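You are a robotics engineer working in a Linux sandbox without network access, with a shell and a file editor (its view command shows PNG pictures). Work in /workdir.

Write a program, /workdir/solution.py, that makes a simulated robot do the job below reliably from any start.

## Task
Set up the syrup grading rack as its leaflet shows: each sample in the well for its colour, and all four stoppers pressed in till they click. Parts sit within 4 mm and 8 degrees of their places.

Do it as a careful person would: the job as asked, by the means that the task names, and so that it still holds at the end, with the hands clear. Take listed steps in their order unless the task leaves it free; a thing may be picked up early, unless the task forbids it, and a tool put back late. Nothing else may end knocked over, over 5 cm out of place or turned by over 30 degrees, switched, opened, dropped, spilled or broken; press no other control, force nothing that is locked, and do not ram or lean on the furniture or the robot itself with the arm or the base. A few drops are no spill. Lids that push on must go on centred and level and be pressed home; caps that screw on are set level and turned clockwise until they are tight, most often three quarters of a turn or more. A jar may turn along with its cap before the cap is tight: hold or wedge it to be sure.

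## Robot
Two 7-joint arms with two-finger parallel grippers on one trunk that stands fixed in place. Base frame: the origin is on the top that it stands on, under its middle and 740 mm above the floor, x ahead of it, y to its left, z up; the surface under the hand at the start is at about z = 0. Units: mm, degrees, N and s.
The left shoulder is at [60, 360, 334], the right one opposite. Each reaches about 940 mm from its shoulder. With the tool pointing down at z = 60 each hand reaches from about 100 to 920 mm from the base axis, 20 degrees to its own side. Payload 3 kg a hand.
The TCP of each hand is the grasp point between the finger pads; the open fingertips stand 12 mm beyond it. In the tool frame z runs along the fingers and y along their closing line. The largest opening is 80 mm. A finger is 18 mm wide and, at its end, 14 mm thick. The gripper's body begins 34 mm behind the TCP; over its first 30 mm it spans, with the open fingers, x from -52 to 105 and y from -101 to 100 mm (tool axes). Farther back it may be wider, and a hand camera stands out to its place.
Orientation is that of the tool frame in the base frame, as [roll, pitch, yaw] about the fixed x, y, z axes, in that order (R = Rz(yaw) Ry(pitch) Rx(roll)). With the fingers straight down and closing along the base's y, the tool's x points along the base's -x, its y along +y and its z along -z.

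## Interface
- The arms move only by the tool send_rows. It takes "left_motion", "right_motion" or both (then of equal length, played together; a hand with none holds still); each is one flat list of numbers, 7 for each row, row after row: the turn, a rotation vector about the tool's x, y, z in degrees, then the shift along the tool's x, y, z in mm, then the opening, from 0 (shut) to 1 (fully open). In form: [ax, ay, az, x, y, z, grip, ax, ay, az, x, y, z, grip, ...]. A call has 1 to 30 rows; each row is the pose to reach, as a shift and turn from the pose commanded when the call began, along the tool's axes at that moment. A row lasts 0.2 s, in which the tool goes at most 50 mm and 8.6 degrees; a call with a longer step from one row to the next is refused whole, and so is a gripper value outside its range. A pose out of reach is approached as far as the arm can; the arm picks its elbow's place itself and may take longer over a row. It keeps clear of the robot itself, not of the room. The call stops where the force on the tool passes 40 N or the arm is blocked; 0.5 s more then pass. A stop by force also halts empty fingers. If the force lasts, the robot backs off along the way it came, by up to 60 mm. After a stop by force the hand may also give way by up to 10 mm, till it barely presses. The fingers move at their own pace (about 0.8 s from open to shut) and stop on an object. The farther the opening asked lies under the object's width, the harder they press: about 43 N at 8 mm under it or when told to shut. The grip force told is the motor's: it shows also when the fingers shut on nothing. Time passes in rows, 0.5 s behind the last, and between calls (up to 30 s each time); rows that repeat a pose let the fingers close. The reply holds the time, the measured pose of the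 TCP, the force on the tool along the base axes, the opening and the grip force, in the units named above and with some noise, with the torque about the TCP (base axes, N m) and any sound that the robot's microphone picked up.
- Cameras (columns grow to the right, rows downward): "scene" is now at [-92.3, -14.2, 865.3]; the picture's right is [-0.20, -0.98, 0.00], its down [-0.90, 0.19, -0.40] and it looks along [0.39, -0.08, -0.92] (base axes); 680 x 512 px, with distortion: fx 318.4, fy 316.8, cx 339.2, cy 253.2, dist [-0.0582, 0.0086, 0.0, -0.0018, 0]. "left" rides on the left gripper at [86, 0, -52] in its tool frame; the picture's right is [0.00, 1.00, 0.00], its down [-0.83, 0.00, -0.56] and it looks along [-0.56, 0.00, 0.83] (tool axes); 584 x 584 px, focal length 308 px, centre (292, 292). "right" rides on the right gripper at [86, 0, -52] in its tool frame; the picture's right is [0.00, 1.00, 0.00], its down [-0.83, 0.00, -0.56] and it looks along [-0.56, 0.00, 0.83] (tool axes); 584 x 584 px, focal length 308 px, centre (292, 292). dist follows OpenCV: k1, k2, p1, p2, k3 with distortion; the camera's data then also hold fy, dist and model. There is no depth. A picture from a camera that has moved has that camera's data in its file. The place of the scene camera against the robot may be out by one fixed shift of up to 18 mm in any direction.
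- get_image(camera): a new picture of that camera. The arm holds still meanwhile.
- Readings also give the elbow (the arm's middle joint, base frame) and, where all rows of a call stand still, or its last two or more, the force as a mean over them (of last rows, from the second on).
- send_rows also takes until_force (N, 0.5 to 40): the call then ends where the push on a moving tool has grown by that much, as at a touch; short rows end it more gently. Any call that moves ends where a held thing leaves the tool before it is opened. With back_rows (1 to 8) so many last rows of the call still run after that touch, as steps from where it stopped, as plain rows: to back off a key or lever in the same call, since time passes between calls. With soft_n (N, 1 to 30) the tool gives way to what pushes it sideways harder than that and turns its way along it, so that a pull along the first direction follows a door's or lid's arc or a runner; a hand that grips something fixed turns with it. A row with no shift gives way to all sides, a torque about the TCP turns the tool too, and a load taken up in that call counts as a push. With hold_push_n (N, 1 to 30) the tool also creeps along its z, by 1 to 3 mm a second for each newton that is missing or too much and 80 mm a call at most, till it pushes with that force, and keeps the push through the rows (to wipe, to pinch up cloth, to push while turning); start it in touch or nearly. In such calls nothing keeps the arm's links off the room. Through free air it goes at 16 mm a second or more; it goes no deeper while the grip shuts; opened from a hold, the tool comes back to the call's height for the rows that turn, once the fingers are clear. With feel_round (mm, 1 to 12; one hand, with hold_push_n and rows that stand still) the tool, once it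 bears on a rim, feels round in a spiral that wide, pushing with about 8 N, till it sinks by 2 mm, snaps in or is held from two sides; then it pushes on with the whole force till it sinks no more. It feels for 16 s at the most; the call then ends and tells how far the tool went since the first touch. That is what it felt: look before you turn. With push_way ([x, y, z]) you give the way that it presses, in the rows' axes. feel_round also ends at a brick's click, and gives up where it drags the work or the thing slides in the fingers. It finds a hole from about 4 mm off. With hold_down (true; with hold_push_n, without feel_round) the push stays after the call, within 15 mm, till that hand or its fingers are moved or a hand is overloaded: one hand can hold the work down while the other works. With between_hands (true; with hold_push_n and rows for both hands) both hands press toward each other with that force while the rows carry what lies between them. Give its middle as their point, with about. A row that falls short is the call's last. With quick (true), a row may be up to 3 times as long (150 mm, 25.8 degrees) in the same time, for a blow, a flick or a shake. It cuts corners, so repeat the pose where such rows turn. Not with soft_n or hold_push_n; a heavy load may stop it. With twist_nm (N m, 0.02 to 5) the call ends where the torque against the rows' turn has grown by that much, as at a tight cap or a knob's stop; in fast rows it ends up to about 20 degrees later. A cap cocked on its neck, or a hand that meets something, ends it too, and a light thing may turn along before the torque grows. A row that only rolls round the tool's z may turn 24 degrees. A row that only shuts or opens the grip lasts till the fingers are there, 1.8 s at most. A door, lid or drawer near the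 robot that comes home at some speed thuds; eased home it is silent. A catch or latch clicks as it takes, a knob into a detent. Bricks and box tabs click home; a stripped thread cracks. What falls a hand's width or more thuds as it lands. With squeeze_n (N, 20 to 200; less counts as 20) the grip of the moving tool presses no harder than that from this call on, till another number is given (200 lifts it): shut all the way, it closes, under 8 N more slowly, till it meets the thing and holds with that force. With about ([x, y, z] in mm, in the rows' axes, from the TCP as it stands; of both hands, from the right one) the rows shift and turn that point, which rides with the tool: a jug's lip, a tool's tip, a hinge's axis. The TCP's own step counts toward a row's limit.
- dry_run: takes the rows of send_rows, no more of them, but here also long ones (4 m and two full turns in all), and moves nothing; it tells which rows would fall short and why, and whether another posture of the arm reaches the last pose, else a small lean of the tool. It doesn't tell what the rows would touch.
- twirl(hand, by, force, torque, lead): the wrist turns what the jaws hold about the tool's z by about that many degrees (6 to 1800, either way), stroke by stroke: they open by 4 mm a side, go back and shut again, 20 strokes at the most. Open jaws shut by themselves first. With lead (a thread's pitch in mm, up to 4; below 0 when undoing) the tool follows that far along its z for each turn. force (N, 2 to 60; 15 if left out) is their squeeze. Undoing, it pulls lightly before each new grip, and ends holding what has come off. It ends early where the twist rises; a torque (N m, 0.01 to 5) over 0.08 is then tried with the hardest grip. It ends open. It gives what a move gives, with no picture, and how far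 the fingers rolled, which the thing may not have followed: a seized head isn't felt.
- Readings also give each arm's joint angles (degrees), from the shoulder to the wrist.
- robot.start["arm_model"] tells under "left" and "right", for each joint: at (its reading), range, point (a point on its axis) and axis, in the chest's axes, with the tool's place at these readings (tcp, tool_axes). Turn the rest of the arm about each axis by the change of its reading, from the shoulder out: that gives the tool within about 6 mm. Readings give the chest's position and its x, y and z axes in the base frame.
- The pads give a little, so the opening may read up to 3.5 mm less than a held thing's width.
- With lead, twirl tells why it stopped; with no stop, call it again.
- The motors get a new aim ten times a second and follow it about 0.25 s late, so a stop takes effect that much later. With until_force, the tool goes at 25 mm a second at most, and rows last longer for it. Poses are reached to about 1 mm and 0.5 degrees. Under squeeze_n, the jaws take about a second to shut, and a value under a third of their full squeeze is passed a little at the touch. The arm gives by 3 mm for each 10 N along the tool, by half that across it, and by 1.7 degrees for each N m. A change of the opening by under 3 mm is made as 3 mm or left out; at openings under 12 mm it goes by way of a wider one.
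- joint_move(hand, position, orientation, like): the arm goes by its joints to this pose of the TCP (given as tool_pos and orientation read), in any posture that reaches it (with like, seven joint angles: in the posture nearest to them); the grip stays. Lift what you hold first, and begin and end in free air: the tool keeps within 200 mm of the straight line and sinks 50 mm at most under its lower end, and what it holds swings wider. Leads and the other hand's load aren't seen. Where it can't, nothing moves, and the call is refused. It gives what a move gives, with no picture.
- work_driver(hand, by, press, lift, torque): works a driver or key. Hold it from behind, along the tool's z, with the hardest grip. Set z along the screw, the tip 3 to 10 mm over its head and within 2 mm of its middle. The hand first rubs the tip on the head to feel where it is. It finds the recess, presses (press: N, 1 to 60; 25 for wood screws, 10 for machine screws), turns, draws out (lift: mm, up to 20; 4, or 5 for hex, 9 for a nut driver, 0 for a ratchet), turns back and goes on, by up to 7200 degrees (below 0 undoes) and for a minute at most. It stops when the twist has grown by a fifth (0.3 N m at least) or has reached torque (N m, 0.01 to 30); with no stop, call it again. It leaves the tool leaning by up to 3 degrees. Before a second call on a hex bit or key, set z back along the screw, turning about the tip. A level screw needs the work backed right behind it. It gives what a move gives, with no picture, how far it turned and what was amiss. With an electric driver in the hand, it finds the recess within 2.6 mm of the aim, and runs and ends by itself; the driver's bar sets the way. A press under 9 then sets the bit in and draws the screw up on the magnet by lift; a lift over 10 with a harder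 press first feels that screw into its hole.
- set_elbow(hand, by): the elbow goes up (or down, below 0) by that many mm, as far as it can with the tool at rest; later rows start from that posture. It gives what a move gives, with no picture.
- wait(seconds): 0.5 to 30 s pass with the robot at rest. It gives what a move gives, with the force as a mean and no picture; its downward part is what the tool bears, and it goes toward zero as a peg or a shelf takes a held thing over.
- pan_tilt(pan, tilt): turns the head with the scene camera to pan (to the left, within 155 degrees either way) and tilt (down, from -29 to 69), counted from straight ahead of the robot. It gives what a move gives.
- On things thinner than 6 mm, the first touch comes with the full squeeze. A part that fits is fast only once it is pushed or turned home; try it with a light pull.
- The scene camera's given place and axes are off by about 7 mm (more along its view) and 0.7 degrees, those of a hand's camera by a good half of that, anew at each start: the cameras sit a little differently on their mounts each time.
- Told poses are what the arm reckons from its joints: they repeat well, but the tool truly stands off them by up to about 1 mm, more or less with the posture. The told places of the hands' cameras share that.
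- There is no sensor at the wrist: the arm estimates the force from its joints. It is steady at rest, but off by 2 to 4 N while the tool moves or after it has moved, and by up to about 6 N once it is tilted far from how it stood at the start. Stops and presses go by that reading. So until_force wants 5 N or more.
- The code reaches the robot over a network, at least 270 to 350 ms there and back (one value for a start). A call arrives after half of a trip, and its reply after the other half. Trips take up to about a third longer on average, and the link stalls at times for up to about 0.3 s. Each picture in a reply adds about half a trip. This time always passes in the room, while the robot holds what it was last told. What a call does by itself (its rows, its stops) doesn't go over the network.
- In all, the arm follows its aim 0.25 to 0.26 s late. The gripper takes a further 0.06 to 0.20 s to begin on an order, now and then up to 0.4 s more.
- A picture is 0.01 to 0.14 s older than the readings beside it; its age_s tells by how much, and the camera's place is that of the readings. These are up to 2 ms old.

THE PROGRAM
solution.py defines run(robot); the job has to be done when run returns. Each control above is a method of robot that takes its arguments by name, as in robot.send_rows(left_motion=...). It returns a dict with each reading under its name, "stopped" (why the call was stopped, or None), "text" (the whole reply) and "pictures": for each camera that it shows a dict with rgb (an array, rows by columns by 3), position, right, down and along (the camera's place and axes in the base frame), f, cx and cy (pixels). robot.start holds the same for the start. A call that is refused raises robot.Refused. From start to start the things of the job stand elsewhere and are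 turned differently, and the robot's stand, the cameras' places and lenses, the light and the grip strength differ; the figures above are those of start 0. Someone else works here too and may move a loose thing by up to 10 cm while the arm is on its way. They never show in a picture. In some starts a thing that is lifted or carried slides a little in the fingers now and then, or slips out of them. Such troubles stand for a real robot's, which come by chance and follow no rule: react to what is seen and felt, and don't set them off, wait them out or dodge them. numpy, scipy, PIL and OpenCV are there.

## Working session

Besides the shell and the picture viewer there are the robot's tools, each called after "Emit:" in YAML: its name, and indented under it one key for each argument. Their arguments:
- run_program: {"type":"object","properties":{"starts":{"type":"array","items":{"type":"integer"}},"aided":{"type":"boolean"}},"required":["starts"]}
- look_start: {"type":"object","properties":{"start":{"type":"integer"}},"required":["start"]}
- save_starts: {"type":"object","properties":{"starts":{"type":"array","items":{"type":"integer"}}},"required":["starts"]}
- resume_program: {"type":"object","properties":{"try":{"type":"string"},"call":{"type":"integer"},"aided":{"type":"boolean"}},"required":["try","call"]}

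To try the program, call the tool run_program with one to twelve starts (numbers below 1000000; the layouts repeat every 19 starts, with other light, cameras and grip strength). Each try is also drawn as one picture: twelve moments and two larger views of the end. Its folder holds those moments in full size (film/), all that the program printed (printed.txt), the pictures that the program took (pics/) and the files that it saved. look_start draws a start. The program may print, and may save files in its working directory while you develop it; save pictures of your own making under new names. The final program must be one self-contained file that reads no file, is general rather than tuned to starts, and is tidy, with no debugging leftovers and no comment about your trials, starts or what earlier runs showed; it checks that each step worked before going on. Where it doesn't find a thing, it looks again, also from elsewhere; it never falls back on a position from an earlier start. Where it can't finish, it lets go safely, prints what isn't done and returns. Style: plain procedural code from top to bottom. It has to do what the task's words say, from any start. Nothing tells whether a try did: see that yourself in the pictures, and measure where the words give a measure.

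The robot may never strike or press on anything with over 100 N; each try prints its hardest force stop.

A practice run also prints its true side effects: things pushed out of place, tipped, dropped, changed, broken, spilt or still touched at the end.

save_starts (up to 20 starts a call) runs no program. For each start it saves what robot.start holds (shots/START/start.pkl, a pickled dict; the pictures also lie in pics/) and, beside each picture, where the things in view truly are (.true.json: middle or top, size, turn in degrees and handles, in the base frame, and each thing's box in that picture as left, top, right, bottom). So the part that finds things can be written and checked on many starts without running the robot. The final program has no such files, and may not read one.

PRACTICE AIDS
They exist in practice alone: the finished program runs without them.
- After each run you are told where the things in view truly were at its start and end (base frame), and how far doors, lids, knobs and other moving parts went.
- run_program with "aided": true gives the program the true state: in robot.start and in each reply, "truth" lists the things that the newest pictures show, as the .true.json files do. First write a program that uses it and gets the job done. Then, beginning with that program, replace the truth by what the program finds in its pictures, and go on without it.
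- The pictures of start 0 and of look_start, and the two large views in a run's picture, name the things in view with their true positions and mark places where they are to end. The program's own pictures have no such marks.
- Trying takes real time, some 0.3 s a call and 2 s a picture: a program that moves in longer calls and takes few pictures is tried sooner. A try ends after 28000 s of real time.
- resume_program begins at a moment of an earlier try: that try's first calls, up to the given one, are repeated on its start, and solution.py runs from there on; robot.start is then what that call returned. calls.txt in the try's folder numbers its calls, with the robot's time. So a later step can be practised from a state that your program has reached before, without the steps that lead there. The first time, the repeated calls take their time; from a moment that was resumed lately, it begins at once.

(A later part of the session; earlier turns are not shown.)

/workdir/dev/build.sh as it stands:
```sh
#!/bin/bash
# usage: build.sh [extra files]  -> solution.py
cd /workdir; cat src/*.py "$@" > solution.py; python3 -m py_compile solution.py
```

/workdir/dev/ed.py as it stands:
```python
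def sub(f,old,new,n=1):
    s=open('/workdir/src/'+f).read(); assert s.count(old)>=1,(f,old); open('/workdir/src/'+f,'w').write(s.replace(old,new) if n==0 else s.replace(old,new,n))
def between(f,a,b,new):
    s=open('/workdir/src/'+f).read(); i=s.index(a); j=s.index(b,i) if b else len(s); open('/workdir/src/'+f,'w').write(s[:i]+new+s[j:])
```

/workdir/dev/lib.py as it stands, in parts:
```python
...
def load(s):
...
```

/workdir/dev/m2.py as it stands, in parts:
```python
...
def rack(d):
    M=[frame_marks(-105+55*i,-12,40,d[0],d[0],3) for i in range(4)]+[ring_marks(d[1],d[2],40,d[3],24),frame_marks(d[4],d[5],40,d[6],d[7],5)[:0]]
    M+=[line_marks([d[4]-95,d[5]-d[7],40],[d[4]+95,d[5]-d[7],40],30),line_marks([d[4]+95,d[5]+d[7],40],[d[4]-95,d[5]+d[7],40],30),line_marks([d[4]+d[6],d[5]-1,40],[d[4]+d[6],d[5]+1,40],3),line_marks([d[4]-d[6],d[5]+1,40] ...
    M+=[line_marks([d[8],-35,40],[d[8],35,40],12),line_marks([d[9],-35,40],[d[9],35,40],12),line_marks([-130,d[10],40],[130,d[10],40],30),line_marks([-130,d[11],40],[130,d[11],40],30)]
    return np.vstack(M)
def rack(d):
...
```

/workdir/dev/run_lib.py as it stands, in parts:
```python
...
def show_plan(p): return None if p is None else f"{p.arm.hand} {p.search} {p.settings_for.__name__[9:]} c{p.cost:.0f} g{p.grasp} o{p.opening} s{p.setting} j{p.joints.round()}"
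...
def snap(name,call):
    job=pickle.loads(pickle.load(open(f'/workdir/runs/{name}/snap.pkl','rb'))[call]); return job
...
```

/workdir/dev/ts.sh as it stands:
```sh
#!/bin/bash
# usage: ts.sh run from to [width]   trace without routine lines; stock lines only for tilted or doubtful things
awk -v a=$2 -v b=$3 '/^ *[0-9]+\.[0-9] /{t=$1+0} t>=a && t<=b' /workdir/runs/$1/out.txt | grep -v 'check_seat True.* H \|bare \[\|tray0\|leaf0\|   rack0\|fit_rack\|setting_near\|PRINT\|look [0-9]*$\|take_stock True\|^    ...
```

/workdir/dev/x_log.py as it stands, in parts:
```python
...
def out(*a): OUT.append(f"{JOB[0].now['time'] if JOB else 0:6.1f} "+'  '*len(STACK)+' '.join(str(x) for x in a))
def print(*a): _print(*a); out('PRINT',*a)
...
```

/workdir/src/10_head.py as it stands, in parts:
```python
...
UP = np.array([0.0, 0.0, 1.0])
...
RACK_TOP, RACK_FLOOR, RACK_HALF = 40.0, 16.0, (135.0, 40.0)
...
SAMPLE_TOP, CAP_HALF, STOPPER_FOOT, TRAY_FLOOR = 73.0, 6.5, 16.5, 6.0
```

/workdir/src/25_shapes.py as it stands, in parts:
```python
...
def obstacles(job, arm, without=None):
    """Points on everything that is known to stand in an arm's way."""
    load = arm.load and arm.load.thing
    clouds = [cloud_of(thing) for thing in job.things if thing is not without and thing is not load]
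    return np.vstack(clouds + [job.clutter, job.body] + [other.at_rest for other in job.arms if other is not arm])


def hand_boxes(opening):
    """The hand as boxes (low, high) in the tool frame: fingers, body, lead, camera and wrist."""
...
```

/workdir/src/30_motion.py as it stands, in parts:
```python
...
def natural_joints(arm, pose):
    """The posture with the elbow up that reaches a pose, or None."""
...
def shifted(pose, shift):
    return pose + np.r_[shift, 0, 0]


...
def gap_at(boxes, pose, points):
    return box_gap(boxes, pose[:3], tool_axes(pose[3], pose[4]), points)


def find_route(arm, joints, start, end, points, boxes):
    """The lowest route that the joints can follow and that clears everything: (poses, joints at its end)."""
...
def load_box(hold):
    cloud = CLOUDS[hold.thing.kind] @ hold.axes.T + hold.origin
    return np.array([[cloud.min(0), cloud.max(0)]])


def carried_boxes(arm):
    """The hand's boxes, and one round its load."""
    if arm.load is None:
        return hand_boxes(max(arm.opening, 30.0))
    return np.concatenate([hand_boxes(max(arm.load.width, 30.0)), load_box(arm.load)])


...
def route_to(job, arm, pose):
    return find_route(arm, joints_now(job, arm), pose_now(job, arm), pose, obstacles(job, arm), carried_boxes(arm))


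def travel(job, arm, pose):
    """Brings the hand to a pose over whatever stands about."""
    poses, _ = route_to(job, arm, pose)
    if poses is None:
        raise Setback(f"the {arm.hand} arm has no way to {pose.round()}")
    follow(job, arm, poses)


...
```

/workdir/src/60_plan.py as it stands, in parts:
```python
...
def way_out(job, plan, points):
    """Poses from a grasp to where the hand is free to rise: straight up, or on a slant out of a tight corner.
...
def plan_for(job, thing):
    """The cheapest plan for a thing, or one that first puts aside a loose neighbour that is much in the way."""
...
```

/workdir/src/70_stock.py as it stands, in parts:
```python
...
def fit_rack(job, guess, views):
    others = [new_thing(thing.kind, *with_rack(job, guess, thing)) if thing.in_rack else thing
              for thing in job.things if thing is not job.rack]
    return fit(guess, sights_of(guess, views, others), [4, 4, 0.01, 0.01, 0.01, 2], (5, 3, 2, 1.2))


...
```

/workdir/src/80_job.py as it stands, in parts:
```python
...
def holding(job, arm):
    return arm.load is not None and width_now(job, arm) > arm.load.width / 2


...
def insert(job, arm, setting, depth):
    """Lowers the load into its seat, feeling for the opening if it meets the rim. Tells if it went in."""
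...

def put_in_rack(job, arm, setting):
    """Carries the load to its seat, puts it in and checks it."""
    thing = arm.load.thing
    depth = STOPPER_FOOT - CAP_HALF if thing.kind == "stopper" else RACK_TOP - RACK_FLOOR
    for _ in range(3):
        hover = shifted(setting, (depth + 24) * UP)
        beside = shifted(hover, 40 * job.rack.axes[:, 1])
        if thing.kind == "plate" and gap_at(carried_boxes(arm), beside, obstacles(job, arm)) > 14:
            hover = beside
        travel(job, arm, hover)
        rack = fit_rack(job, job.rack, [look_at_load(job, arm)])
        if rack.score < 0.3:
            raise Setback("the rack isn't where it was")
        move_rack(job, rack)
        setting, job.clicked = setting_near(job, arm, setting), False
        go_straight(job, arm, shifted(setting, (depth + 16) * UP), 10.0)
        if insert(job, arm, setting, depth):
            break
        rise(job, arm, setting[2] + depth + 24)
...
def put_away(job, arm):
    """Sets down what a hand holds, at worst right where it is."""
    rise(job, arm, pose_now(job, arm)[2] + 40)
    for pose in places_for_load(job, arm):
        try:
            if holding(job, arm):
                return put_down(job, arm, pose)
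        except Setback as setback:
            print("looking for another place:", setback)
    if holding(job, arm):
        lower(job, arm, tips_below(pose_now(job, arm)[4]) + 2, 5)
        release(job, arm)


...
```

Emit:
run_program:
  starts: [77,82,85,86,88,91]
  aided: true

```text
start 77: the program ran to its end; ended at 642 s after 339 calls; force stops 0; side effects: none; picture: runs/025_start77/film.png
truly, at the start (base frame, mm): grading rack middle [317.0, 126.0, 20.0], turned 136.0 degrees; golden syrup sample middle [361.0, 356.0, 43.0], turned -88.0 degrees; amber syrup sample middle [306.0, 477.0, 43.0], turned 2.0 degrees; dark syrup sample middle [313.0, 424.0, 43.0], turned 73.0 degrees; very dark syrup sample middle [288.0, 354.0, 43.0], turned -92.0 degrees; hydrometer middle [338.0, -135.0, 72.0], turned -87.0 degrees; backing plate middle [403.0, -132.0, 51.0], turned -87.0 degrees; stopper middle [339.0, -32.0, 18.0], turned 118.0 degrees; stopper middle [291.0, -156.0, 18.0], turned -154.0 degrees; stopper middle [132.0, -199.0, 12.0], turned -11.0 degrees; stopper middle [170.0, -130.0, 12.0], turned 126.0 degrees; syrup grading leaflet middle [583.0, 123.0, 133.0], turned -91.0 degrees; green t-shirt middle [410.0, 612.0, 32.0], its own corners (two of the hem, then the upper outer ends) [[405.0, 691.0, 1.0], [413.0, 619.0, 1.0], [311.0, 563.0, 1.0], [486.0, 666.0, 1.0]], the middle of its top edge [387.0, 528.0, 5.0], 21% lying open; sample tray middle [332.0, 400.0, 6.0], turned -89.0 degrees; stopper tray middle [335.0, -136.0, 15.0], turned -87.0 degrees
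truly, at the end (base frame, mm): grading rack middle [317.0, 126.0, 20.0], turned 136.0 degrees; golden syrup sample middle [402.0, 62.0, 53.0], turned -134.0 degrees; amber syrup sample middle [361.0, 101.0, 53.0], turned -44.0 degrees; dark syrup sample middle [322.0, 139.0, 53.0], turned -44.0 degrees; very dark syrup sample middle [282.0, 177.0, 53.0], turned -134.0 degrees; hydrometer middle [244.0, 212.0, 82.0], turned -84.0 degrees; backing plate middle [316.0, 90.0, 61.0], turned -44.0 degrees; stopper middle [361.0, 101.0, 91.0], turned 120.0 degrees; stopper middle [402.0, 62.0, 91.0], turned -137.0 degrees; stopper middle [282.0, 177.0, 91.0], turned -47.0 degrees; stopper middle [322.0, 139.0, 91.0], turned 111.0 degrees; syrup grading leaflet middle [583.0, 123.0, 133.0], turned -91.0 degrees; stopper tray middle [335.0, -136.0, 15.0], turned -87.0 degrees; sample tray middle [332.0, 400.0, 6.0], turned -89.0 degrees
the rack is set up

start 82: the program ran to its end; ended at 778 s after 408 calls; force stops 0; side effects: none; picture: runs/025_start82/film.png
truly, at the start (base frame, mm): grading rack middle [313.0, 153.0, 20.0], turned -158.0 degrees; golden syrup sample middle [375.0, 350.0, 43.0], turned -86.0 degrees; amber syrup sample middle [299.0, 418.0, 43.0], turned 45.0 degrees; dark syrup sample middle [356.0, 427.0, 43.0], turned 162.0 degrees; very dark syrup sample middle [326.0, 360.0, 43.0], turned 9.0 degrees; hydrometer middle [333.0, -150.0, 72.0], turned -90.0 degrees; backing plate middle [398.0, -150.0, 51.0], turned -90.0 degrees; stopper middle [312.0, -88.0, 18.0], turned 110.0 degrees; stopper middle [148.0, -220.0, 12.0], turned 56.0 degrees; stopper middle [293.0, -137.0, 18.0], turned 46.0 degrees; stopper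 middle [207.0, -170.0, 12.0], turned -67.0 degrees; syrup grading leaflet middle [594.0, 166.0, 133.0], turned -90.0 degrees; sample tray middle [330.0, 395.0, 6.0], turned -90.0 degrees; green t-shirt middle [409.0, 612.0, 32.0], its own corners (two of the hem, then the upper outer ends) [[405.0, 691.0, 1.0], [413.0, 619.0, 1.0], [311.0, 563.0, 1.0], [486.0, 667.0, 1.0]], the middle of its top edge [387.0, 528.0, 5.0], 21% lying open; stopper tray middle [330.0, -150.0, 15.0], turned -90.0 degrees
truly, at the end (base frame, mm): grading rack middle [313.0, 153.0, 20.0], turned -158.0 degrees; golden syrup sample middle [407.0, 204.0, 53.0], turned -68.0 degrees; amber syrup sample middle [355.0, 183.0, 53.0], turned 22.0 degrees; dark syrup sample middle [304.0, 164.0, 53.0], turned 112.0 degrees; very dark syrup sample middle [253.0, 143.0, 53.0], turned -68.0 degrees; hydrometer middle [204.0, 123.0, 82.0], turned -88.0 degrees; backing plate middle [344.0, 137.0, 61.0], turned -158.0 degrees; stopper middle [304.0, 164.0, 91.0], turned 116.0 degrees; stopper middle [253.0, 143.0, 91.0], turned -7.0 degrees; stopper middle [407.0, 204.0, 91.0], turned 32.0 degrees; stopper middle [355.0, 183.0, 91.0], turned -76.0 degrees; syrup grading leaflet middle [594.0, 166.0, 133.0], turned -90.0 degrees; stopper tray middle [330.0, -150.0, 15.0], turned -90.0 degrees; sample tray middle [330.0, 395.0, 6.0], turned -90.0 degrees
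the stopper of the amber sample: the stopper isn't at [312. -88.  22.]
the rack is set up

start 85: the program ran to its end; ended at 591 s after 326 calls; force stops 0; side effects: none; picture: runs/025_start85/film.png
truly, at the start (base frame, mm): grading rack middle [385.0, 37.0, 20.0], turned -93.0 degrees; golden syrup sample middle [339.0, 298.0, 43.0], turned 28.0 degrees; amber syrup sample middle [258.0, 333.0, 43.0], turned -163.0 degrees; dark syrup sample middle [341.0, 367.0, 43.0], turned -24.0 degrees; very dark syrup sample middle [328.0, 241.0, 43.0], turned -18.0 degrees; hydrometer middle [356.0, -254.0, 72.0], turned -82.0 degrees; backing plate middle [420.0, -245.0, 51.0], turned -82.0 degrees; stopper middle [278.0, -65.0, 12.0], turned 127.0 degrees; stopper middle [166.0, -246.0, 12.0], turned -48.0 degrees; stopper middle [295.0, -263.0, 18.0], turned 121.0 degrees; stopper middle [199.0, -298.0, 12.0], turned -80.0 degrees; syrup grading leaflet middle [591.0, 44.0, 133.0], turned -92.0 degrees; sample tray middle [330.0, 295.0, 6.0], turned -90.0 degrees; stopper tray middle [353.0, -255.0, 15.0], turned -82.0 degrees; green t-shirt middle [410.0, 512.0, 32.0], its own corners (two of the hem, then the upper outer ends) [[405.0, 591.0, 1.0], [413.0, 519.0, 1.0], [311.0, 463.0, 1.0], [486.0, 566.0, 1.0]], the middle of its top edge [387.0, 428.0, 5.0], 21% lying open
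truly, at the end (base frame, mm): grading rack middle [385.0, 37.0, 20.0], turned -93.0 degrees; golden syrup sample middle [377.0, 144.0, 53.0], turned -3.0 degrees; amber syrup sample middle [374.0, 87.0, 53.0], turned 87.0 degrees; dark syrup sample middle [371.0, 32.0, 53.0], turned 178.0 degrees; very dark syrup sample middle [369.0, -22.0, 53.0], turned -2.0 degrees; hydrometer middle [367.0, -74.0, 82.0], turned -81.0 degrees; backing plate middle [412.0, 59.0, 61.0], turned -92.0 degrees; stopper middle [377.0, 144.0, 91.0], turned 130.0 degrees; stopper middle [371.0, 32.0, 91.0], turned -55.0 degrees; stopper middle [374.0, 87.0, 91.0], turned 118.0 degrees; stopper middle [369.0, -22.0, 91.0], turned -76.0 degrees; stopper tray middle [353.0, -254.0, 15.0], turned -82.0 degrees; syrup grading leaflet middle [591.0, 44.0, 133.0], turned -92.0 degrees
the rack is set up

start 86: the program ran to its end; ended at 580 s after 330 calls; force stops 0; side effects: none; picture: runs/025_start86/film.png
truly, at the start (base frame, mm): grading rack middle [347.0, 131.0, 20.0], turned -94.0 degrees; golden syrup sample middle [383.0, 411.0, 43.0], turned -61.0 degrees; amber syrup sample middle [268.0, 388.0, 43.0], turned -86.0 degrees; dark syrup sample middle [309.0, 334.0, 43.0], turned -173.0 degrees; very dark syrup sample middle [313.0, 386.0, 43.0], turned -90.0 degrees; hydrometer middle [333.0, -150.0, 72.0], turned -90.0 degrees; backing plate middle [396.0, -150.0, 51.0], turned -90.0 degrees; stopper middle [342.0, -72.0, 18.0], turned 127.0 degrees; stopper middle [270.0, -124.0, 18.0], turned 180.0 degrees; stopper middle [255.0, -200.0, 18.0], turned 145.0 degrees; stopper middle [146.0, -235.0, 12.0], turned 160.0 degrees; syrup grading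 leaflet middle [568.0, 43.0, 133.0], turned -93.0 degrees; green t-shirt middle [409.0, 612.0, 32.0], its own corners (two of the hem, then the upper outer ends) [[405.0, 691.0, 1.0], [413.0, 619.0, 1.0], [311.0, 563.0, 1.0], [486.0, 667.0, 1.0]], the middle of its top edge [387.0, 528.0, 5.0], 21% lying open; sample tray middle [319.0, 397.0, 6.0], turned -90.0 degrees; stopper tray middle [330.0, -150.0, 15.0], turned -90.0 degrees
truly, at the end (base frame, mm): grading rack middle [347.0, 131.0, 20.0], turned -94.0 degrees; golden syrup sample middle [342.0, 237.0, 53.0], turned -4.0 degrees; amber syrup sample middle [338.0, 182.0, 53.0], turned 176.0 degrees; dark syrup sample middle [335.0, 128.0, 53.0], turned 176.0 degrees; very dark syrup sample middle [330.0, 72.0, 53.0], turned -94.0 degrees; hydrometer middle [327.0, 20.0, 82.0], turned -88.0 degrees; backing plate middle [374.0, 153.0, 61.0], turned -94.0 degrees; stopper middle [342.0, 237.0, 91.0], turned 143.0 degrees; stopper middle [338.0, 182.0, 91.0], turned -169.0 degrees; stopper middle [335.0, 128.0, 91.0], turned 141.0 degrees; stopper middle [330.0, 72.0, 91.0], turned 161.0 degrees; syrup grading leaflet middle [568.0, 43.0, 133.0], turned -93.0 degrees; stopper tray middle [326.0, -150.0, 15.0], turned -90.0 degrees; sample tray middle [319.0, 397.0, 6.0], turned -90.0 degrees
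the rack is set up

start 88: the program ran to its end; ended at 1960 s after 1041 calls; force stops 0; side effects: none; picture: runs/025_start88/film.png
truly, at the start (base frame, mm): grading rack middle [321.0, -180.0, 20.0], turned 158.0 degrees; golden syrup sample middle [354.0, 29.0, 43.0], turned -108.0 degrees; amber syrup sample middle [158.0, 186.0, 37.0], turned 125.0 degrees; dark syrup sample middle [348.0, 140.0, 43.0], turned -109.0 degrees; very dark syrup sample middle [300.0, 33.0, 43.0], turned -176.0 degrees; hydrometer middle [333.0, -450.0, 72.0], turned -90.0 degrees; backing plate middle [396.0, -450.0, 51.0], turned -90.0 degrees; stopper middle [331.0, -369.0, 18.0], turned 49.0 degrees; stopper middle [297.0, -495.0, 18.0], turned 157.0 degrees; syrup grading leaflet middle [580.0, -170.0, 133.0], turned -90.0 degrees; stopper tray middle [330.0, -450.0, 15.0], turned -90.0 degrees
truly, at the end (base frame, mm): grading rack middle [321.0, -180.0, 20.0], turned 158.0 degrees; golden syrup sample middle [422.0, -208.0, 53.0], turned -112.0 degrees; amber syrup sample middle [373.0, -188.0, 53.0], turned 158.0 degrees; dark syrup sample middle [320.0, -167.0, 53.0], turned 158.0 degrees; very dark syrup sample middle [269.0, -146.0, 53.0], turned 158.0 degrees; hydrometer middle [222.0, -126.0, 82.0], turned -78.0 degrees; backing plate middle [332.0, -215.0, 61.0], turned 158.0 degrees; stopper middle [373.0, -188.0, 91.0], turned 37.0 degrees; stopper middle [320.0, -167.0, 91.0], turned 112.0 degrees; stopper middle [269.0, -146.0, 91.0], turned 170.0 degrees; stopper middle [422.0, -208.0, 91.0], turned -175.0 degrees; sample tray middle [330.0, 95.0, 6.0], turned -90.0 degrees; green t-shirt middle [409.0, 312.0, 32.0], its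 own corners (two of the hem, then the upper outer ends) [[405.0, 391.0, 1.0], [413.0, 319.0, 1.0], [311.0, 263.0, 1.0], [486.0, 367.0, 1.0]], the middle of its top edge [387.0, 228.0, 5.0], 21% lying open; syrup grading leaflet middle [580.0, -170.0, 133.0], turned -90.0 degrees
the stopper of the very dark sample: the right arm didn't get to [ 274. -146.  139.    8.   39.] (stopped in row 8 (right hand): the held thing left the tool; the commanded pose is now the measured one)
the stopper of the very dark sample: the stopper isn't at [378.  96.  18.]
the backing plate: the right arm has no way to [ 318. -252.  141.  -22.    9.]
the backing plate: the right arm has no way to [ 317. -251.  141.  -22.    9.]
the backing plate: the right arm has no way to [ 316. -254.  141.  -22.    9.]
the backing plate: the right arm has no way to [ 318. -249.  141.  -22.    6.]
the backing plate: the right arm has no way to [ 318. -251.  141.  -22.    9.]
the backing plate: the right arm has no way to [ 317. -251.  141.  -22.    9.]
the backing plate: the right arm has no way to [ 317. -251.  141.  -22.    9.]
the backing plate: the right arm has no way to [ 318. -251.  141.  -22.    9.]
the backing plate: the right arm has no way to [ 318. -251.  141.  -22.    9.]
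the backing plate: the right arm has no way to [ 316. -255.  141.  -22.    9.]
the backing plate: the right arm has no way to [ 318. -249.  141.  -22.    6.]
the backing plate: the right arm has no way to [ 318. -251.  141.  -22.    9.]
the backing plate: the right arm has no way to [ 316. -254.  141.  -22.    9.]
the backing plate: the right arm has no way to [ 318. -250.  141.  -22.    9.]
the rack is set up

start 91: the program ran to its end; ended at 660 s after 359 calls; force stops 0; side effects: none; picture: runs/025_start91/film.png
truly, at the start (base frame, mm): grading rack middle [410.0, -75.0, 20.0], turned -95.0 degrees; golden syrup sample middle [403.0, 210.0, 43.0], turned 79.0 degrees; amber syrup sample middle [92.0, 189.0, 37.0], turned -127.0 degrees; dark syrup sample middle [344.0, 253.0, 43.0], turned -70.0 degrees; very dark syrup sample middle [324.0, 192.0, 43.0], turned -164.0 degrees; hydrometer middle [333.0, -350.0, 72.0], turned -90.0 degrees; backing plate middle [396.0, -350.0, 51.0], turned -90.0 degrees; stopper middle [222.0, -191.0, 12.0], turned -57.0 degrees; stopper middle [178.0, -303.0, 12.0], turned 19.0 degrees; stopper middle [257.0, -343.0, 18.0], turned -85.0 degrees; syrup grading leaflet middle [584.0, -90.0, 133.0], turned -90.0 degrees; stopper tray middle [330.0, -350.0, 15.0], turned -90.0 degrees; sample tray middle [330.0, 195.0, 6.0], turned -90.0 degrees
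truly, at the end (base frame, mm): grading rack middle [410.0, -75.0, 20.0], turned -95.0 degrees; golden syrup sample middle [408.0, 30.0, 53.0], turned 85.0 degrees; amber syrup sample middle [403.0, -25.0, 53.0], turned 175.0 degrees; dark syrup sample middle [398.0, -78.0, 53.0], turned -95.0 degrees; very dark syrup sample middle [392.0, -133.0, 53.0], turned 175.0 degrees; hydrometer middle [389.0, -186.0, 82.0], turned -89.0 degrees; backing plate middle [441.0, -54.0, 61.0], turned -95.0 degrees; stopper middle [408.0, 30.0, 91.0], turned -23.0 degrees; stopper middle [392.0, -133.0, 91.0], turned -7.0 degrees; stopper middle [398.0, -78.0, 91.0], turned 116.0 degrees; stopper middle [403.0, -25.0, 91.0], turned -83.0 degrees; syrup grading leaflet middle [584.0, -90.0, 133.0], turned -90.0 degrees; stopper tray middle [327.0, -351.0, 15.0], turned -90.0 degrees; sample tray middle [330.0, 195.0, 6.0], turned -90.0 degrees
the stopper of the golden sample: the stopper isn't at [ 222. -191.   16.]
the rack is set up
```

```bash
cd /workdir && ls runs | tail -7 && grep -n "STEP ('plate" runs/025_start88/out.txt | head -3; T=$(grep "STEP ('plate" runs/025_start88/out.txt | head -1 | awk '{print int($1)}'); dev/ts.sh 025_start88 $T $((T+110)) | head -40; dev/ts.sh 025_start88 1850 1960 | tail -22
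```

```text
024_start65
025_start77
025_start82
025_start85
025_start86
025_start88
025_start91
275: 802.3 STEP ('plate', 0) call 410
310: 877.8 STEP ('plate', 0) call 453
344: 949.3 STEP ('plate', 0) call 492
 802.3 STEP ('plate', 0) call 410
 802.3 plan_for plat0 [397.1 -449.9 7.8] t2 s0.89 err[-0.6 0.1 1.8] t2 backin right coarse in_rack c29 g[394 -451.3 85.5 -90 12 ] o22.0 s[332.9 -215.4 93.6 -22.1 12 ]
 805.1 REFUSED joint_move it found no way there; nothing moved
 825.2 relocate plat0 [397.4 -450.3 6.4] t2 s0.89 err[-0.5 -0.3 0.4] t2 backin
 825.2 prepare right fine in_rack c28 g[394.1 -451.7 83.7 -90.1 9 ] o22.0 s[332.8 -215.4 93.3 -22.1 9 ]
 835.0 take [393.7 -450.8 138.3 -90.3 8.9] F[0.2, -0.8, -3.8] w3.9 
 835.0 SETBACK in put_in_rack the right arm has no way to [318 -252 141 -22 9.]
 842.8 lower [394.4 -451.5 84.1 -90.2 9.1] F[-0.9, -1.7, -0.2] w3.9 : F
 877.8 STEP ('plate', 0) call 453
 877.8 plan_for plat0 [393.9 -449.3 7 ] t0 s0.86 err[-1.1 -0.3 1 ] t0 backin right coarse in_rack c29 g[393.9 -450.8 84.7 -90.1 12 ] o22.0 s[332.5 -213.8 93.7 -22.1 12 ]
 897.2 relocate plat0 [393.7 -449.4 6.3] t0 s0.86 err[-1.3 -0.4 0.3] t0 backin
 897.2 prepare right fine in_rack c29 g[393.8 -450.9 83.6 -90.2 9 ] o22.0 s[332.5 -213.8 93.3 -22.1 9 ]
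 906.9 take [393.8 -451 139.2 -89.8 9.1] F[0.5, -1.5, -3.2] w3.9 
 906.9 SETBACK in put_in_rack the right arm has no way to [317 -251 141 -22 9.]
 plat0 [384.4 -451.5 7.3] t5 s0.84 err[-0.9 -0.5 1.1] t5 backin
1873.5 STEP ('plate', 0) call 997
1873.5 plan_for plat0 [384.4 -451.5 7.3] t5 s0.84 err[-0.9 -0.5 1.1] t5 backin right coarse in_rack c31 g[390.9 -450 84.7 91 12 ] o22.0 s[331.2 -217.3 93.4 -22.1 12 ]
1889.9 relocate plat0 [383.4 -451.6 4.6] t5 s0.84 err[-1.7 -0.5 -1.6] t5 backin
1889.9 prepare right fine in_rack c30 g[390.3 -450.1 81.6 90.9 9 ] o22.0 s[331.1 -217.5 93 -22.1 9 ]
1899.9 take [390.9 -449.9 136.9 90.6 8.8] F[-0.6, -0.4, -1.6] w3.9 
1910.5 look_at_load plat0 [316.5 -250.7 65.1] t5 s0.84 err[-1.2 -0.3 -1.1] t0 backin
1916.2 lower [331.1 -217.6 115.6 -22.4 9.1] F[-1.3, -0.1, -0.1] w3.9 : F
1923.3 feel_round [332.4 -214.9 91.4 -21.9 9.7] F[0.7, -2.0, -3.2] w3.9 the right tool went since the first touch: [0.9, 2.6, -24.2] : it sank and bears again, or is held from two sides; the
```

```bash
cd /workdir && for s in 77 82 85 86 88 91; do echo == $s; grep -E "feel_round|DRY|TAKESTOP|SEND|REFUSED|check_seat False|relocate|look_at_load" runs/025_start$s/out.txt | python3 -c "
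import sys,re
n=0
for l in sys.stdin:
    m=re.search(r'err\[([^\]]*)\]',l)
    if m and 'False' not in l and max(abs(float(x)) for x in m[1].split()[:2])<1.6 and abs(float(m[1].split()[2]))<2.5: continue
    n+=1
    if n<12: print(re.sub(' +',' ',l.strip())[:170])
"; done
```

```text
== 77
359.7 REFUSED joint_move it found no way there; nothing moved
== 82
338.4 SETBACK in relocate the stopper isn't at [312. -88. 22.]
== 85
555.1 feel_round [410.1 60. 92.6 -90.8 -0.3] F[6.4, 4.3, 9.5] M[0.49, -0.35, -0.65] w4.3 the left tool went since the first touch: [-2.9, 1.9, -0.4]
== 86
151.0 relocate samp1 [267.9 386.2 6.1] t0 s0.65 err[-0.1 -1.8 -0.4] t0 amber
542.3 feel_round [374.6 152.1 92.2 85.7 -0.3] F[-0.1, 0.1, -1.2] M[0.05, 0.0, 0.27] w4.0 the right tool went since the first touch: [0.5, 0.6, -24.0] stopped in row 3 (ri
== 88
147.6 relocate samp1 [157.9 184.3 -0.2] t0 s0.64 err[-0.1 -1.7 -0.7] t0 amber
410.7 DRY left : row 7, 8, 9 (row 7: the arm would meet the other arm; short by 18.0 mm and 0.0
497.7 SEND heard: thud stopped in row 8 (right hand): the held thing left the tool; the commanded pose is now the measured one
663.6 SETBACK in relocate the stopper isn't at [378. 96. 18.]
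805.1 REFUSED joint_move it found no way there; nothing moved
1889.9 relocate plat0 [ 383.4 -451.6 4.6] t5 s0.84 err[-1.7 -0.5 -1.6] t5 backin
1923.3 feel_round [ 332.4 -214.9 91.4 -21.9 9.7] F[0.7, -2.0, -3.2] M[0.05, 0.09, 0.13] w3.9 the right tool went since the first touch: [0.9, 2.6, -24.2] stopped in row 3
== 91
113.5 look_at_load samp0 [406.9 30.3 64.2] t1 s0.65 err[-0.7 -1.6 -0.3] t0 golden
299.3 SETBACK in relocate the stopper isn't at [ 222. -191. 16.]
```

```bash
cd /workdir && dev/ts.sh 025_start88 470 760 170 | head -50
```

```text
 486.0 relocate stop3 [172.7 -465.4 17.8] t0 s0.75 err[-0.3 -0.4 0.8] t0 stoppe
 486.0 prepare right fine in_rack c54 g[176.7 -469.4 27.6 -45 39 ] o41.0 s[274.2 -145.7 105.3 7.8 39 ]
 497.7 take [208.5 -501.6 74.3 -45 39.1] F[1.2, -1.2, -1.3] w21.3 
 497.7 SEND heard: thud : the held thing left the tool; the commanded pose is now the measured one
 500.0 SETBACK in put_in_rack the right arm didn't get to [274 -146 139 8 39.] (: the held thing left the tool; the commanded pose is now the measured one)
 stop0 [125.7 -478.8 14.1] t60 s0.73 err[-0 0.4 1.7] t59 stoppe
 531.3 STEP ('stopper', 3) call 277
 531.3 plan_for stop3 [125.7 -478.8 14.1] t60 s0.73 err[-0 0.4 1.7] t59 stoppe right sweep on_table c70 g[123.1 -485.2 21.4 -112.5 50 ] o41.0 s[382.8 86.6 29.4 -60 28.9]
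 573.8 relocate stop3 [125.5 -479.4 12.6] t59 s0.73 err[-0.3 -0.1 0 ] t59 stoppe
 573.8 prepare right sweep on_table c69 g[122.8 -485.8 19.8 -112.5 50 ] o41.0 s[382.8 86.7 29.7 -60 28.6]
 585.5 take [105.9 -527.4 65.5 -112.6 50.2] F[1.5, 1.0, -1.0] w12.0 
 603.2 lower [383.2 86.2 31.4 -60.2 28.2] F[2.5, -1.1, -1.5] w12.0 : F
 stop0 [377.6 95.9 17.6] t92 s0.77 err[-0.1 -0.5 0.8] t90 stoppe
 638.1 STEP ('stopper', 3) call 322
 638.1 plan_for stop3 [377.6 95.9 17.6] t92 s0.77 err[-0.1 -0.5 0.8] t90 stoppe left coarse in_rack c55 g[372.9 93.2 24.1 -149.5 51 ] o41.0 s[275.5 -146.4 100.7 -172.1 -4
 663.6 SETBACK in relocate the stopper isn't at [378 96 18.]
 stop0 [282.8 97.2 17.8] t88 s0.70 err[-0.1 0.2 -0.4] t90 stoppe
 696.8 STEP ('stopper', 3) call 355
 696.8 plan_for stop3 [282.8 97.2 17.8] t88 s0.70 err[-0.1 0.2 -0.4] t90 stoppe left coarse in_rack c52 g[286.7 94.2 24.6 -37.8 44 ] o41.0 s[270.7 -139.7 100.6 -112.1 -43
 724.3 relocate stop3 [283.3 97.4 17.3] t90 s0.70 err[-0 -0.2 -0.6] t90 stoppe
 724.3 prepare left fine in_rack c54 g[289.1 94.1 23.9 -29.6 48 ] o41.0 s[270.2 -139.4 102.1 -112.1 -42.5]
 735.3 take [289.3 94.4 78.5 -29.2 48 ] F[0.9, 2.9, 0.3] w21.6 
 741.9 look_at_load stop3 [268.5 -146 129.2] t0 s0.70 err[1.5 0 0.2] t0 stoppe
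 747.5 lower [271.3 -139.7 103.4 -112 -42.3] F[0.6, -2.2, 3.5] w21.6 : F
 750.6 lower [271.5 -139.7 99.9 -112 -42.7] F[2.0, 2.2, 0.2] w21.6 heard: snap : F
 753.3 STEP ('hydrometer', 0) call 383
 753.3 plan_for hydr0 [332.1 -448.3 4.2] t0 s0.59 err[-0.8 1.1 -2.3] t0 hydrom left coarse in_rack c27 g[331 -447.1 116.7 -60 -20 ] o25.4 s[220.6 -125.1 128.5 -52.1 -20.4
```

```bash
cd /workdir && python3 - <<'E'
import sys; sys.path.insert(0,'dev')
from ed import *
between('80_job.py','def put_in_rack(','        rack = fit_rack(','''def hover_at_seat(job, arm, setting, depth):
    """Carries the load to just over its seat. The plate, which would hide its slot, waits beside it if it can."""
    hover = shifted(setting, (depth + 24) * UP)
    beside = shifted(hover, 40 * job.rack.axes[:, 1])
    if arm.load.thing.kind == "plate" and gap_at(carried_boxes(arm), beside, obstacles(job, arm)) > 14 \\
            and route_to(job, arm, beside)[0] is not None:
        hover = beside
    travel(job, arm, hover)


def put_in_rack(job, arm, setting):
    """Carries the load to its seat, puts it in and checks it."""
    thing = arm.load.thing
    depth = STOPPER_FOOT - CAP_HALF if thing.kind == "stopper" else RACK_TOP - RACK_FLOOR
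    for _ in range(3):
        hover_at_seat(job, arm, setting, depth)
''')
sub('80_job.py','''            if holding(job, arm):
                put_away(job, arm)
''','''            if holding(job, arm):
                job.failures.append((arm, arm.load.taken_at))
                put_away(job, arm)
''')
E
dev/build.sh && python3 dev/lint.py && cat > /tmp/p88.py <<'E'
import sys; sys.path.insert(0,'/workdir/dev')
from run_lib import *
job=snap('025_start88',410); th=[t for t in job.things if t.kind=='plate'][0]
p=plan_for(job,th); print(show_plan(p)); arm=p.arm
pts=obstacles(job,arm,th); _,j,_=way_out(job,p,pts)
boxes=np.concatenate([hand_boxes(30.),load_box(p.hold)])
for d in (0,20,40):
    h=shifted(p.setting,48*UP+d*job.rack.axes[:,1]); r,jj=find_route(arm,j,p.out[-1],h,pts,boxes)
    print(d,None if r is None else (len(r),jj), natural_joints(arm,h), gap_at(boxes,h,pts))
print(arm.limits.T)
E
python3 /tmp/p88.py
```

```text
unused top ['run']
attrs never read set()
1917 lines; long: []
right coarse in_rack c29 g[ 394.  -451.3   85.5  -90.    12. ] o22.0 s[ 332.9 -215.4   93.6  -22.1   12. ] j[-22.   2.   7. 162.  31.  22.  45.]
0 (20, array([  4.9, -15.4,  22.8, 166.2,  24.2,  38.7,  28.2])) [ 25.1 -14.5   0.3 166.7  14.9  36.9  34.8] -1.7257694245940698
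20 (20, array([  4.6, -17.8,  20.8, 168.6,  24. ,  39.2,  26.1])) [ 22.8 -17.   -0.  169.1  14.   37.3  33.1] 3.001503302678659
40 (20, array([  4.1, -20.3,  18.8, 170.9,  23.3,  39.7,  24. ])) None 23.00150330267865
[[-164.  -99. -164.    6. -164.  -33. -209.]
 [ 164.   99.  164.  174.  164.  179.  119.]]
```

```bash
cd /workdir && dev/build.sh dev/x_log.py
```

```text
(no output)
```

Emit:
run_program:
  starts: [87,93,94,45,107]
  aided: true

```text
start 87: the program ran to its end; ended at 835 s after 439 calls; force stops 0; side effects: none; picture: runs/026_start87/film.png
truly, at the start (base frame, mm): grading rack middle [372.0, 134.0, 20.0], turned -87.0 degrees; golden syrup sample middle [366.0, 325.0, 43.0], turned 80.0 degrees; amber syrup sample middle [273.0, 420.0, 43.0], turned 139.0 degrees; dark syrup sample middle [365.0, 445.0, 43.0], turned 133.0 degrees; very dark syrup sample middle [283.0, 350.0, 43.0], turned -49.0 degrees; hydrometer middle [335.0, -173.0, 72.0], turned -80.0 degrees; backing plate middle [397.0, -162.0, 51.0], turned -80.0 degrees; stopper middle [305.0, -126.0, 18.0], turned -89.0 degrees; stopper middle [171.0, -192.0, 12.0], turned -149.0 degrees; stopper middle [239.0, -144.0, 18.0], turned 41.0 degrees; stopper middle [113.0, -194.0, 12.0], turned -56.0 degrees; syrup grading leaflet middle [581.0, 174.0, 133.0], turned -88.0 degrees; sample tray middle [341.0, 392.0, 6.0], turned -92.0 degrees; green t-shirt middle [409.0, 612.0, 32.0], its own corners (two of the hem, then the upper outer ends) [[405.0, 691.0, 1.0], [413.0, 619.0, 1.0], [311.0, 563.0, 1.0], [486.0, 667.0, 1.0]], the middle of its top edge [387.0, 528.0, 5.0], 21% lying open; stopper tray middle [332.0, -174.0, 15.0], turned -80.0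 degrees
truly, at the end (base frame, mm): grading rack middle [372.0, 134.0, 20.0], turned -87.0 degrees; golden syrup sample middle [355.0, 239.0, 53.0], turned 92.0 degrees; amber syrup sample middle [357.0, 183.0, 53.0], turned -178.0 degrees; dark syrup sample middle [360.0, 129.0, 53.0], turned 92.0 degrees; very dark syrup sample middle [364.0, 73.0, 53.0], turned 3.0 degrees; hydrometer middle [365.0, 22.0, 82.0], turned -76.0 degrees; backing plate middle [398.0, 159.0, 61.0], turned -88.0 degrees; stopper middle [355.0, 239.0, 91.0], turned 104.0 degrees; stopper middle [360.0, 129.0, 91.0], turned -163.0 degrees; stopper middle [357.0, 183.0, 91.0], turned 53.0 degrees; stopper middle [364.0, 73.0, 91.0], turned -78.0 degrees; syrup grading leaflet middle [581.0, 174.0, 133.0], turned -88.0 degrees; sample tray middle [341.0, 392.0, 6.0], turned -92.0 degrees; stopper tray middle [328.0, -175.0, 15.0], turned -80.0 degrees
the backing plate: the plate isn't home
the hydrometer: the hydrometer isn't at [366.  22.  28.]
the hydrometer: the hydrometer isn't at [368.  21.  16.]
the rack is set up

start 93: the program ran to its end; ended at 639 s after 334 calls; force stops 0; side effects: none; picture: runs/026_start93/film.png
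truly, at the start (base frame, mm): grading rack middle [406.0, 137.0, 20.0], turned -82.0 degrees; golden syrup sample middle [375.0, 350.0, 43.0], turned -86.0 degrees; amber syrup sample middle [258.0, 393.0, 43.0], turned -116.0 degrees; dark syrup sample middle [336.0, 457.0, 43.0], turned 51.0 degrees; very dark syrup sample middle [324.0, 388.0, 43.0], turned 128.0 degrees; hydrometer middle [348.0, -176.0, 72.0], turned -86.0 degrees; backing plate middle [413.0, -171.0, 51.0], turned -86.0 degrees; stopper middle [281.0, 25.0, 12.0], turned -7.0 degrees; stopper middle [193.0, -229.0, 12.0], turned 141.0 degrees; stopper middle [120.0, -216.0, 12.0], turned -44.0 degrees; stopper middle [299.0, -132.0, 18.0], turned -70.0 degrees; syrup grading leaflet middle [584.0, 110.0, 133.0], turned -88.0 degrees; green t-shirt middle [410.0, 612.0, 32.0], its own corners (two of the hem, then the upper outer ends) [[405.0, 691.0, 1.0], [413.0, 619.0, 1.0], [311.0, 563.0, 1.0], [486.0, 666.0, 1.0]], the middle of its top edge [387.0, 528.0, 5.0], 21% lying open; sample tray middle [330.0, 395.0, 6.0], turned -90.0 degrees; stopper tray middle [345.0, -176.0, 15.0], turned -86.0 degrees
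truly, at the end (base frame, mm): grading rack middle [406.0, 137.0, 20.0], turned -82.0 degrees; golden syrup sample middle [379.0, 239.0, 53.0], turned -83.0 degrees; amber syrup sample middle [388.0, 186.0, 53.0], turned -172.0 degrees; dark syrup sample middle [394.0, 129.0, 53.0], turned 97.0 degrees; very dark syrup sample middle [401.0, 75.0, 53.0], turned -172.0 degrees; hydrometer middle [409.0, 24.0, 82.0], turned -90.0 degrees; backing plate middle [431.0, 163.0, 61.0], turned -82.0 degrees; stopper middle [388.0, 186.0, 91.0], turned -11.0 degrees; stopper middle [394.0, 129.0, 91.0], turned 135.0 degrees; stopper middle [401.0, 75.0, 91.0], turned -73.0 degrees; stopper middle [379.0, 239.0, 91.0], turned -47.0 degrees; stopper tray middle [345.0, -176.0, 15.0], turned -86.0 degrees; syrup grading leaflet middle [584.0, 110.0, 133.0], turned -88.0 degrees
the rack is set up

start 94: the program ran to its end; ended at 648 s after 362 calls; force stops 0; side effects: none; picture: runs/026_start94/film.png
truly, at the start (base frame, mm): grading rack middle [393.0, -171.0, 20.0], turned -88.0 degrees; golden syrup sample middle [393.0, 78.0, 43.0], turned 66.0 degrees; amber syrup sample middle [132.0, 166.0, 37.0], turned 84.0 degrees; dark syrup sample middle [386.0, 150.0, 43.0], turned -33.0 degrees; very dark syrup sample middle [271.0, 21.0, 43.0], turned -82.0 degrees; hydrometer middle [333.0, -450.0, 72.0], turned -90.0 degrees; backing plate middle [396.0, -450.0, 51.0], turned -90.0 degrees; stopper middle [288.0, -289.0, 12.0], turned -60.0 degrees; stopper middle [287.0, -387.0, 18.0], turned -160.0 degrees; stopper middle [258.0, -443.0, 18.0], turned -35.0 degrees; syrup grading leaflet middle [572.0, -167.0, 133.0], turned -85.0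 degrees; stopper tray middle [330.0, -450.0, 15.0], turned -90.0 degrees; sample tray middle [319.0, 87.0, 6.0], turned -89.0 degrees
truly, at the end (base frame, mm): grading rack middle [393.0, -171.0, 20.0], turned -88.0 degrees; golden syrup sample middle [378.0, -66.0, 53.0], turned 92.0 degrees; amber syrup sample middle [380.0, -121.0, 53.0], turned 2.0 degrees; dark syrup sample middle [382.0, -177.0, 53.0], turned -88.0 degrees; very dark syrup sample middle [384.0, -232.0, 53.0], turned -88.0 degrees; hydrometer middle [385.0, -284.0, 82.0], turned -91.0 degrees; backing plate middle [421.0, -148.0, 61.0], turned -88.0 degrees; stopper middle [378.0, -66.0, 91.0], turned -57.0 degrees; stopper middle [380.0, -121.0, 91.0], turned -168.0 degrees; stopper middle [384.0, -232.0, 91.0], turned -143.0 degrees; stopper middle [382.0, -177.0, 91.0], turned -49.0 degrees; sample tray middle [319.0, 87.0, 6.0], turned -89.0 degrees; green t-shirt middle [409.0, 312.0, 32.0], its own corners (two of the hem, then the upper outer ends) [[405.0, 391.0, 1.0], [413.0, 319.0, 1.0], [311.0, 263.0, 1.0], [486.0, 367.0, 1.0]], the middle of its top edge [387.0, 228.0, 5.0], 21% lying open; syrup grading leaflet middle [572.0, -167.0, 133.0], turned -85.0 degrees
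the dark sample: the sample isn't at [387. 149.   6.]
the rack is set up

start 45: the program ran to its end; ended at 844 s after 449 calls; force stops 0; side effects: none; picture: runs/026_start45/film.png
truly, at the start (base frame, mm): grading rack middle [309.0, -125.0, 20.0], turned -15.0 degrees; golden syrup sample middle [289.0, 42.0, 43.0], turned 128.0 degrees; amber syrup sample middle [186.0, 111.0, 37.0], turned 3.0 degrees; dark syrup sample middle [396.0, 152.0, 43.0], turned 93.0 degrees; very dark syrup sample middle [372.0, 95.0, 43.0], turned -112.0 degrees; hydrometer middle [335.0, -469.0, 72.0], turned -89.0 degrees; backing plate middle [398.0, -468.0, 51.0], turned -89.0 degrees; stopper middle [333.0, -412.0, 18.0], turned -75.0 degrees; stopper middle [299.0, -467.0, 18.0], turned 29.0 degrees; syrup grading leaflet middle [592.0, -212.0, 133.0], turned -88.0 degrees; sample tray middle [355.0, 86.0, 6.0], turned -89.0 degrees; stopper tray middle [332.0, -469.0, 15.0], turned -89.0 degrees; green t-shirt middle [409.0, 312.0, 32.0], its own corners (two of the hem, then the upper outer ends) [[405.0, 391.0, 1.0], [413.0, 319.0, 1.0], [311.0, 263.0, 1.0], [486.0, 367.0, 1.0]], the middle of its top edge [387.0, 228.0, 5.0], 21% lying open
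truly, at the end (base frame, mm): grading rack middle [309.0, -125.0, 20.0], turned -15.0 degrees; golden syrup sample middle [205.0, -110.0, 53.0], turned 165.0 degrees; amber syrup sample middle [258.0, -123.0, 53.0], turned -15.0 degrees; dark syrup sample middle [311.0, -138.0, 53.0], turned 165.0 degrees; very dark syrup sample middle [363.0, -152.0, 53.0], turned -105.0 degrees; hydrometer middle [414.0, -165.0, 82.0], turned -94.0 degrees; backing plate middle [294.0, -93.0, 61.0], turned -15.0 degrees; stopper middle [205.0, -110.0, 91.0], turned -82.0 degrees; stopper middle [258.0, -123.0, 91.0], turned 161.0 degrees; stopper middle [363.0, -152.0, 91.0], turned 129.0 degrees; stopper middle [311.0, -138.0, 91.0], turned -10.0 degrees; sample tray middle [355.0, 86.0, 6.0], turned -89.0 degrees; green t-shirt middle [409.0, 312.0, 32.0], its own corners (two of the hem, then the upper outer ends) [[405.0, 391.0, 1.0], [413.0, 319.0, 1.0], [311.0, 263.0, 1.0], [486.0, 367.0, 1.0]], the middle of its top edge [387.0, 228.0, 5.0], 21% lying open
the stopper of the amber sample: the right arm has no way to [ 260. -122.  139.  195.  -24.]
looking for another place: the right arm has no way to [191. 198.  63. 120. -24.]
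looking for another place: the right arm has no way to [193. 201.  63. 180. -24.]
looking for another place: the right arm has no way to [ 322. -258.   63.   60.  -24.]
looking for another place: the right arm has no way to [ 274. -243.   63.   60.  -24.]
looking for another place: the right arm has no way to [ 278. -243.   63.  120.  -24.]
looking for another place: the right arm has no way to [187. 198.  63.  60. -24.]
looking for another place: the right arm has no way to [ 296. -467.   62.   15.  -24.]
the stopper of the dark sample: the right arm didn't get to [ 246. -510.   48.   70.   12.] (stopped in row 12 (right hand): the arm was blocked (arm near the robot's body); the commanded pose is now the measured one)
the stopper of the dark sample: the right arm didn't get to [ 246. -510.   48.   70.   12.] (stopped in row 11 (right hand): the arm was blocked (arm near the robot's body); the commanded pose is now the measured one)
the rack is set up

start 107: the program ran to its end; ended at 656 s after 332 calls; force stops 0; side effects: none; picture: runs/026_start107/film.png
truly, at the start (base frame, mm): grading rack middle [321.0, -180.0, 20.0], turned 158.0 degrees; golden syrup sample middle [354.0, 29.0, 43.0], turned -108.0 degrees; amber syrup sample middle [158.0, 186.0, 37.0], turned 125.0 degrees; dark syrup sample middle [348.0, 140.0, 43.0], turned -109.0 degrees; very dark syrup sample middle [300.0, 33.0, 43.0], turned -176.0 degrees; hydrometer middle [333.0, -450.0, 72.0], turned -90.0 degrees; backing plate middle [396.0, -450.0, 51.0], turned -90.0 degrees; stopper middle [331.0, -369.0, 18.0], turned 49.0 degrees; stopper middle [247.0, -443.0, 18.0], turned 34.0 degrees; stopper middle [173.0, -465.0, 12.0], turned 31.0 degrees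; stopper middle [297.0, -495.0, 18.0], turned 157.0 degrees; syrup grading leaflet middle [580.0, -170.0, 133.0], turned -90.0 degrees; sample tray middle [330.0, 95.0, 6.0], turned -90.0 degrees
truly, at the end (base frame, mm): grading rack middle [321.0, -180.0, 20.0], turned 158.0 degrees; golden syrup sample middle [423.0, -208.0, 53.0], turned -112.0 degrees; amber syrup sample middle [373.0, -189.0, 53.0], turned 158.0 degrees; dark syrup sample middle [322.0, -167.0, 53.0], turned 158.0 degrees; very dark syrup sample middle [270.0, -146.0, 53.0], turned 158.0 degrees; hydrometer middle [221.0, -126.0, 82.0], turned -78.0 degrees; backing plate middle [332.0, -211.0, 61.0], turned -22.0 degrees; stopper middle [373.0, -189.0, 91.0], turned 47.0 degrees; stopper middle [322.0, -167.0, 91.0], turned 104.0 degrees; stopper middle [270.0, -146.0, 91.0], turned 106.0 degrees; stopper middle [423.0, -208.0, 91.0], turned -174.0 degrees; sample tray middle [330.0, 95.0, 6.0], turned -90.0 degrees; green t-shirt middle [409.0, 312.0, 32.0], its own corners (two of the hem, then the upper outer ends) [[405.0, 391.0, 1.0], [413.0, 319.0, 1.0], [311.0, 263.0, 1.0], [486.0, 367.0, 1.0]], the middle of its top edge [387.0, 228.0, 5.0], 21% lying open; syrup grading leaflet middle [580.0, -170.0, 133.0], turned -90.0 degrees
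the rack is set up
```

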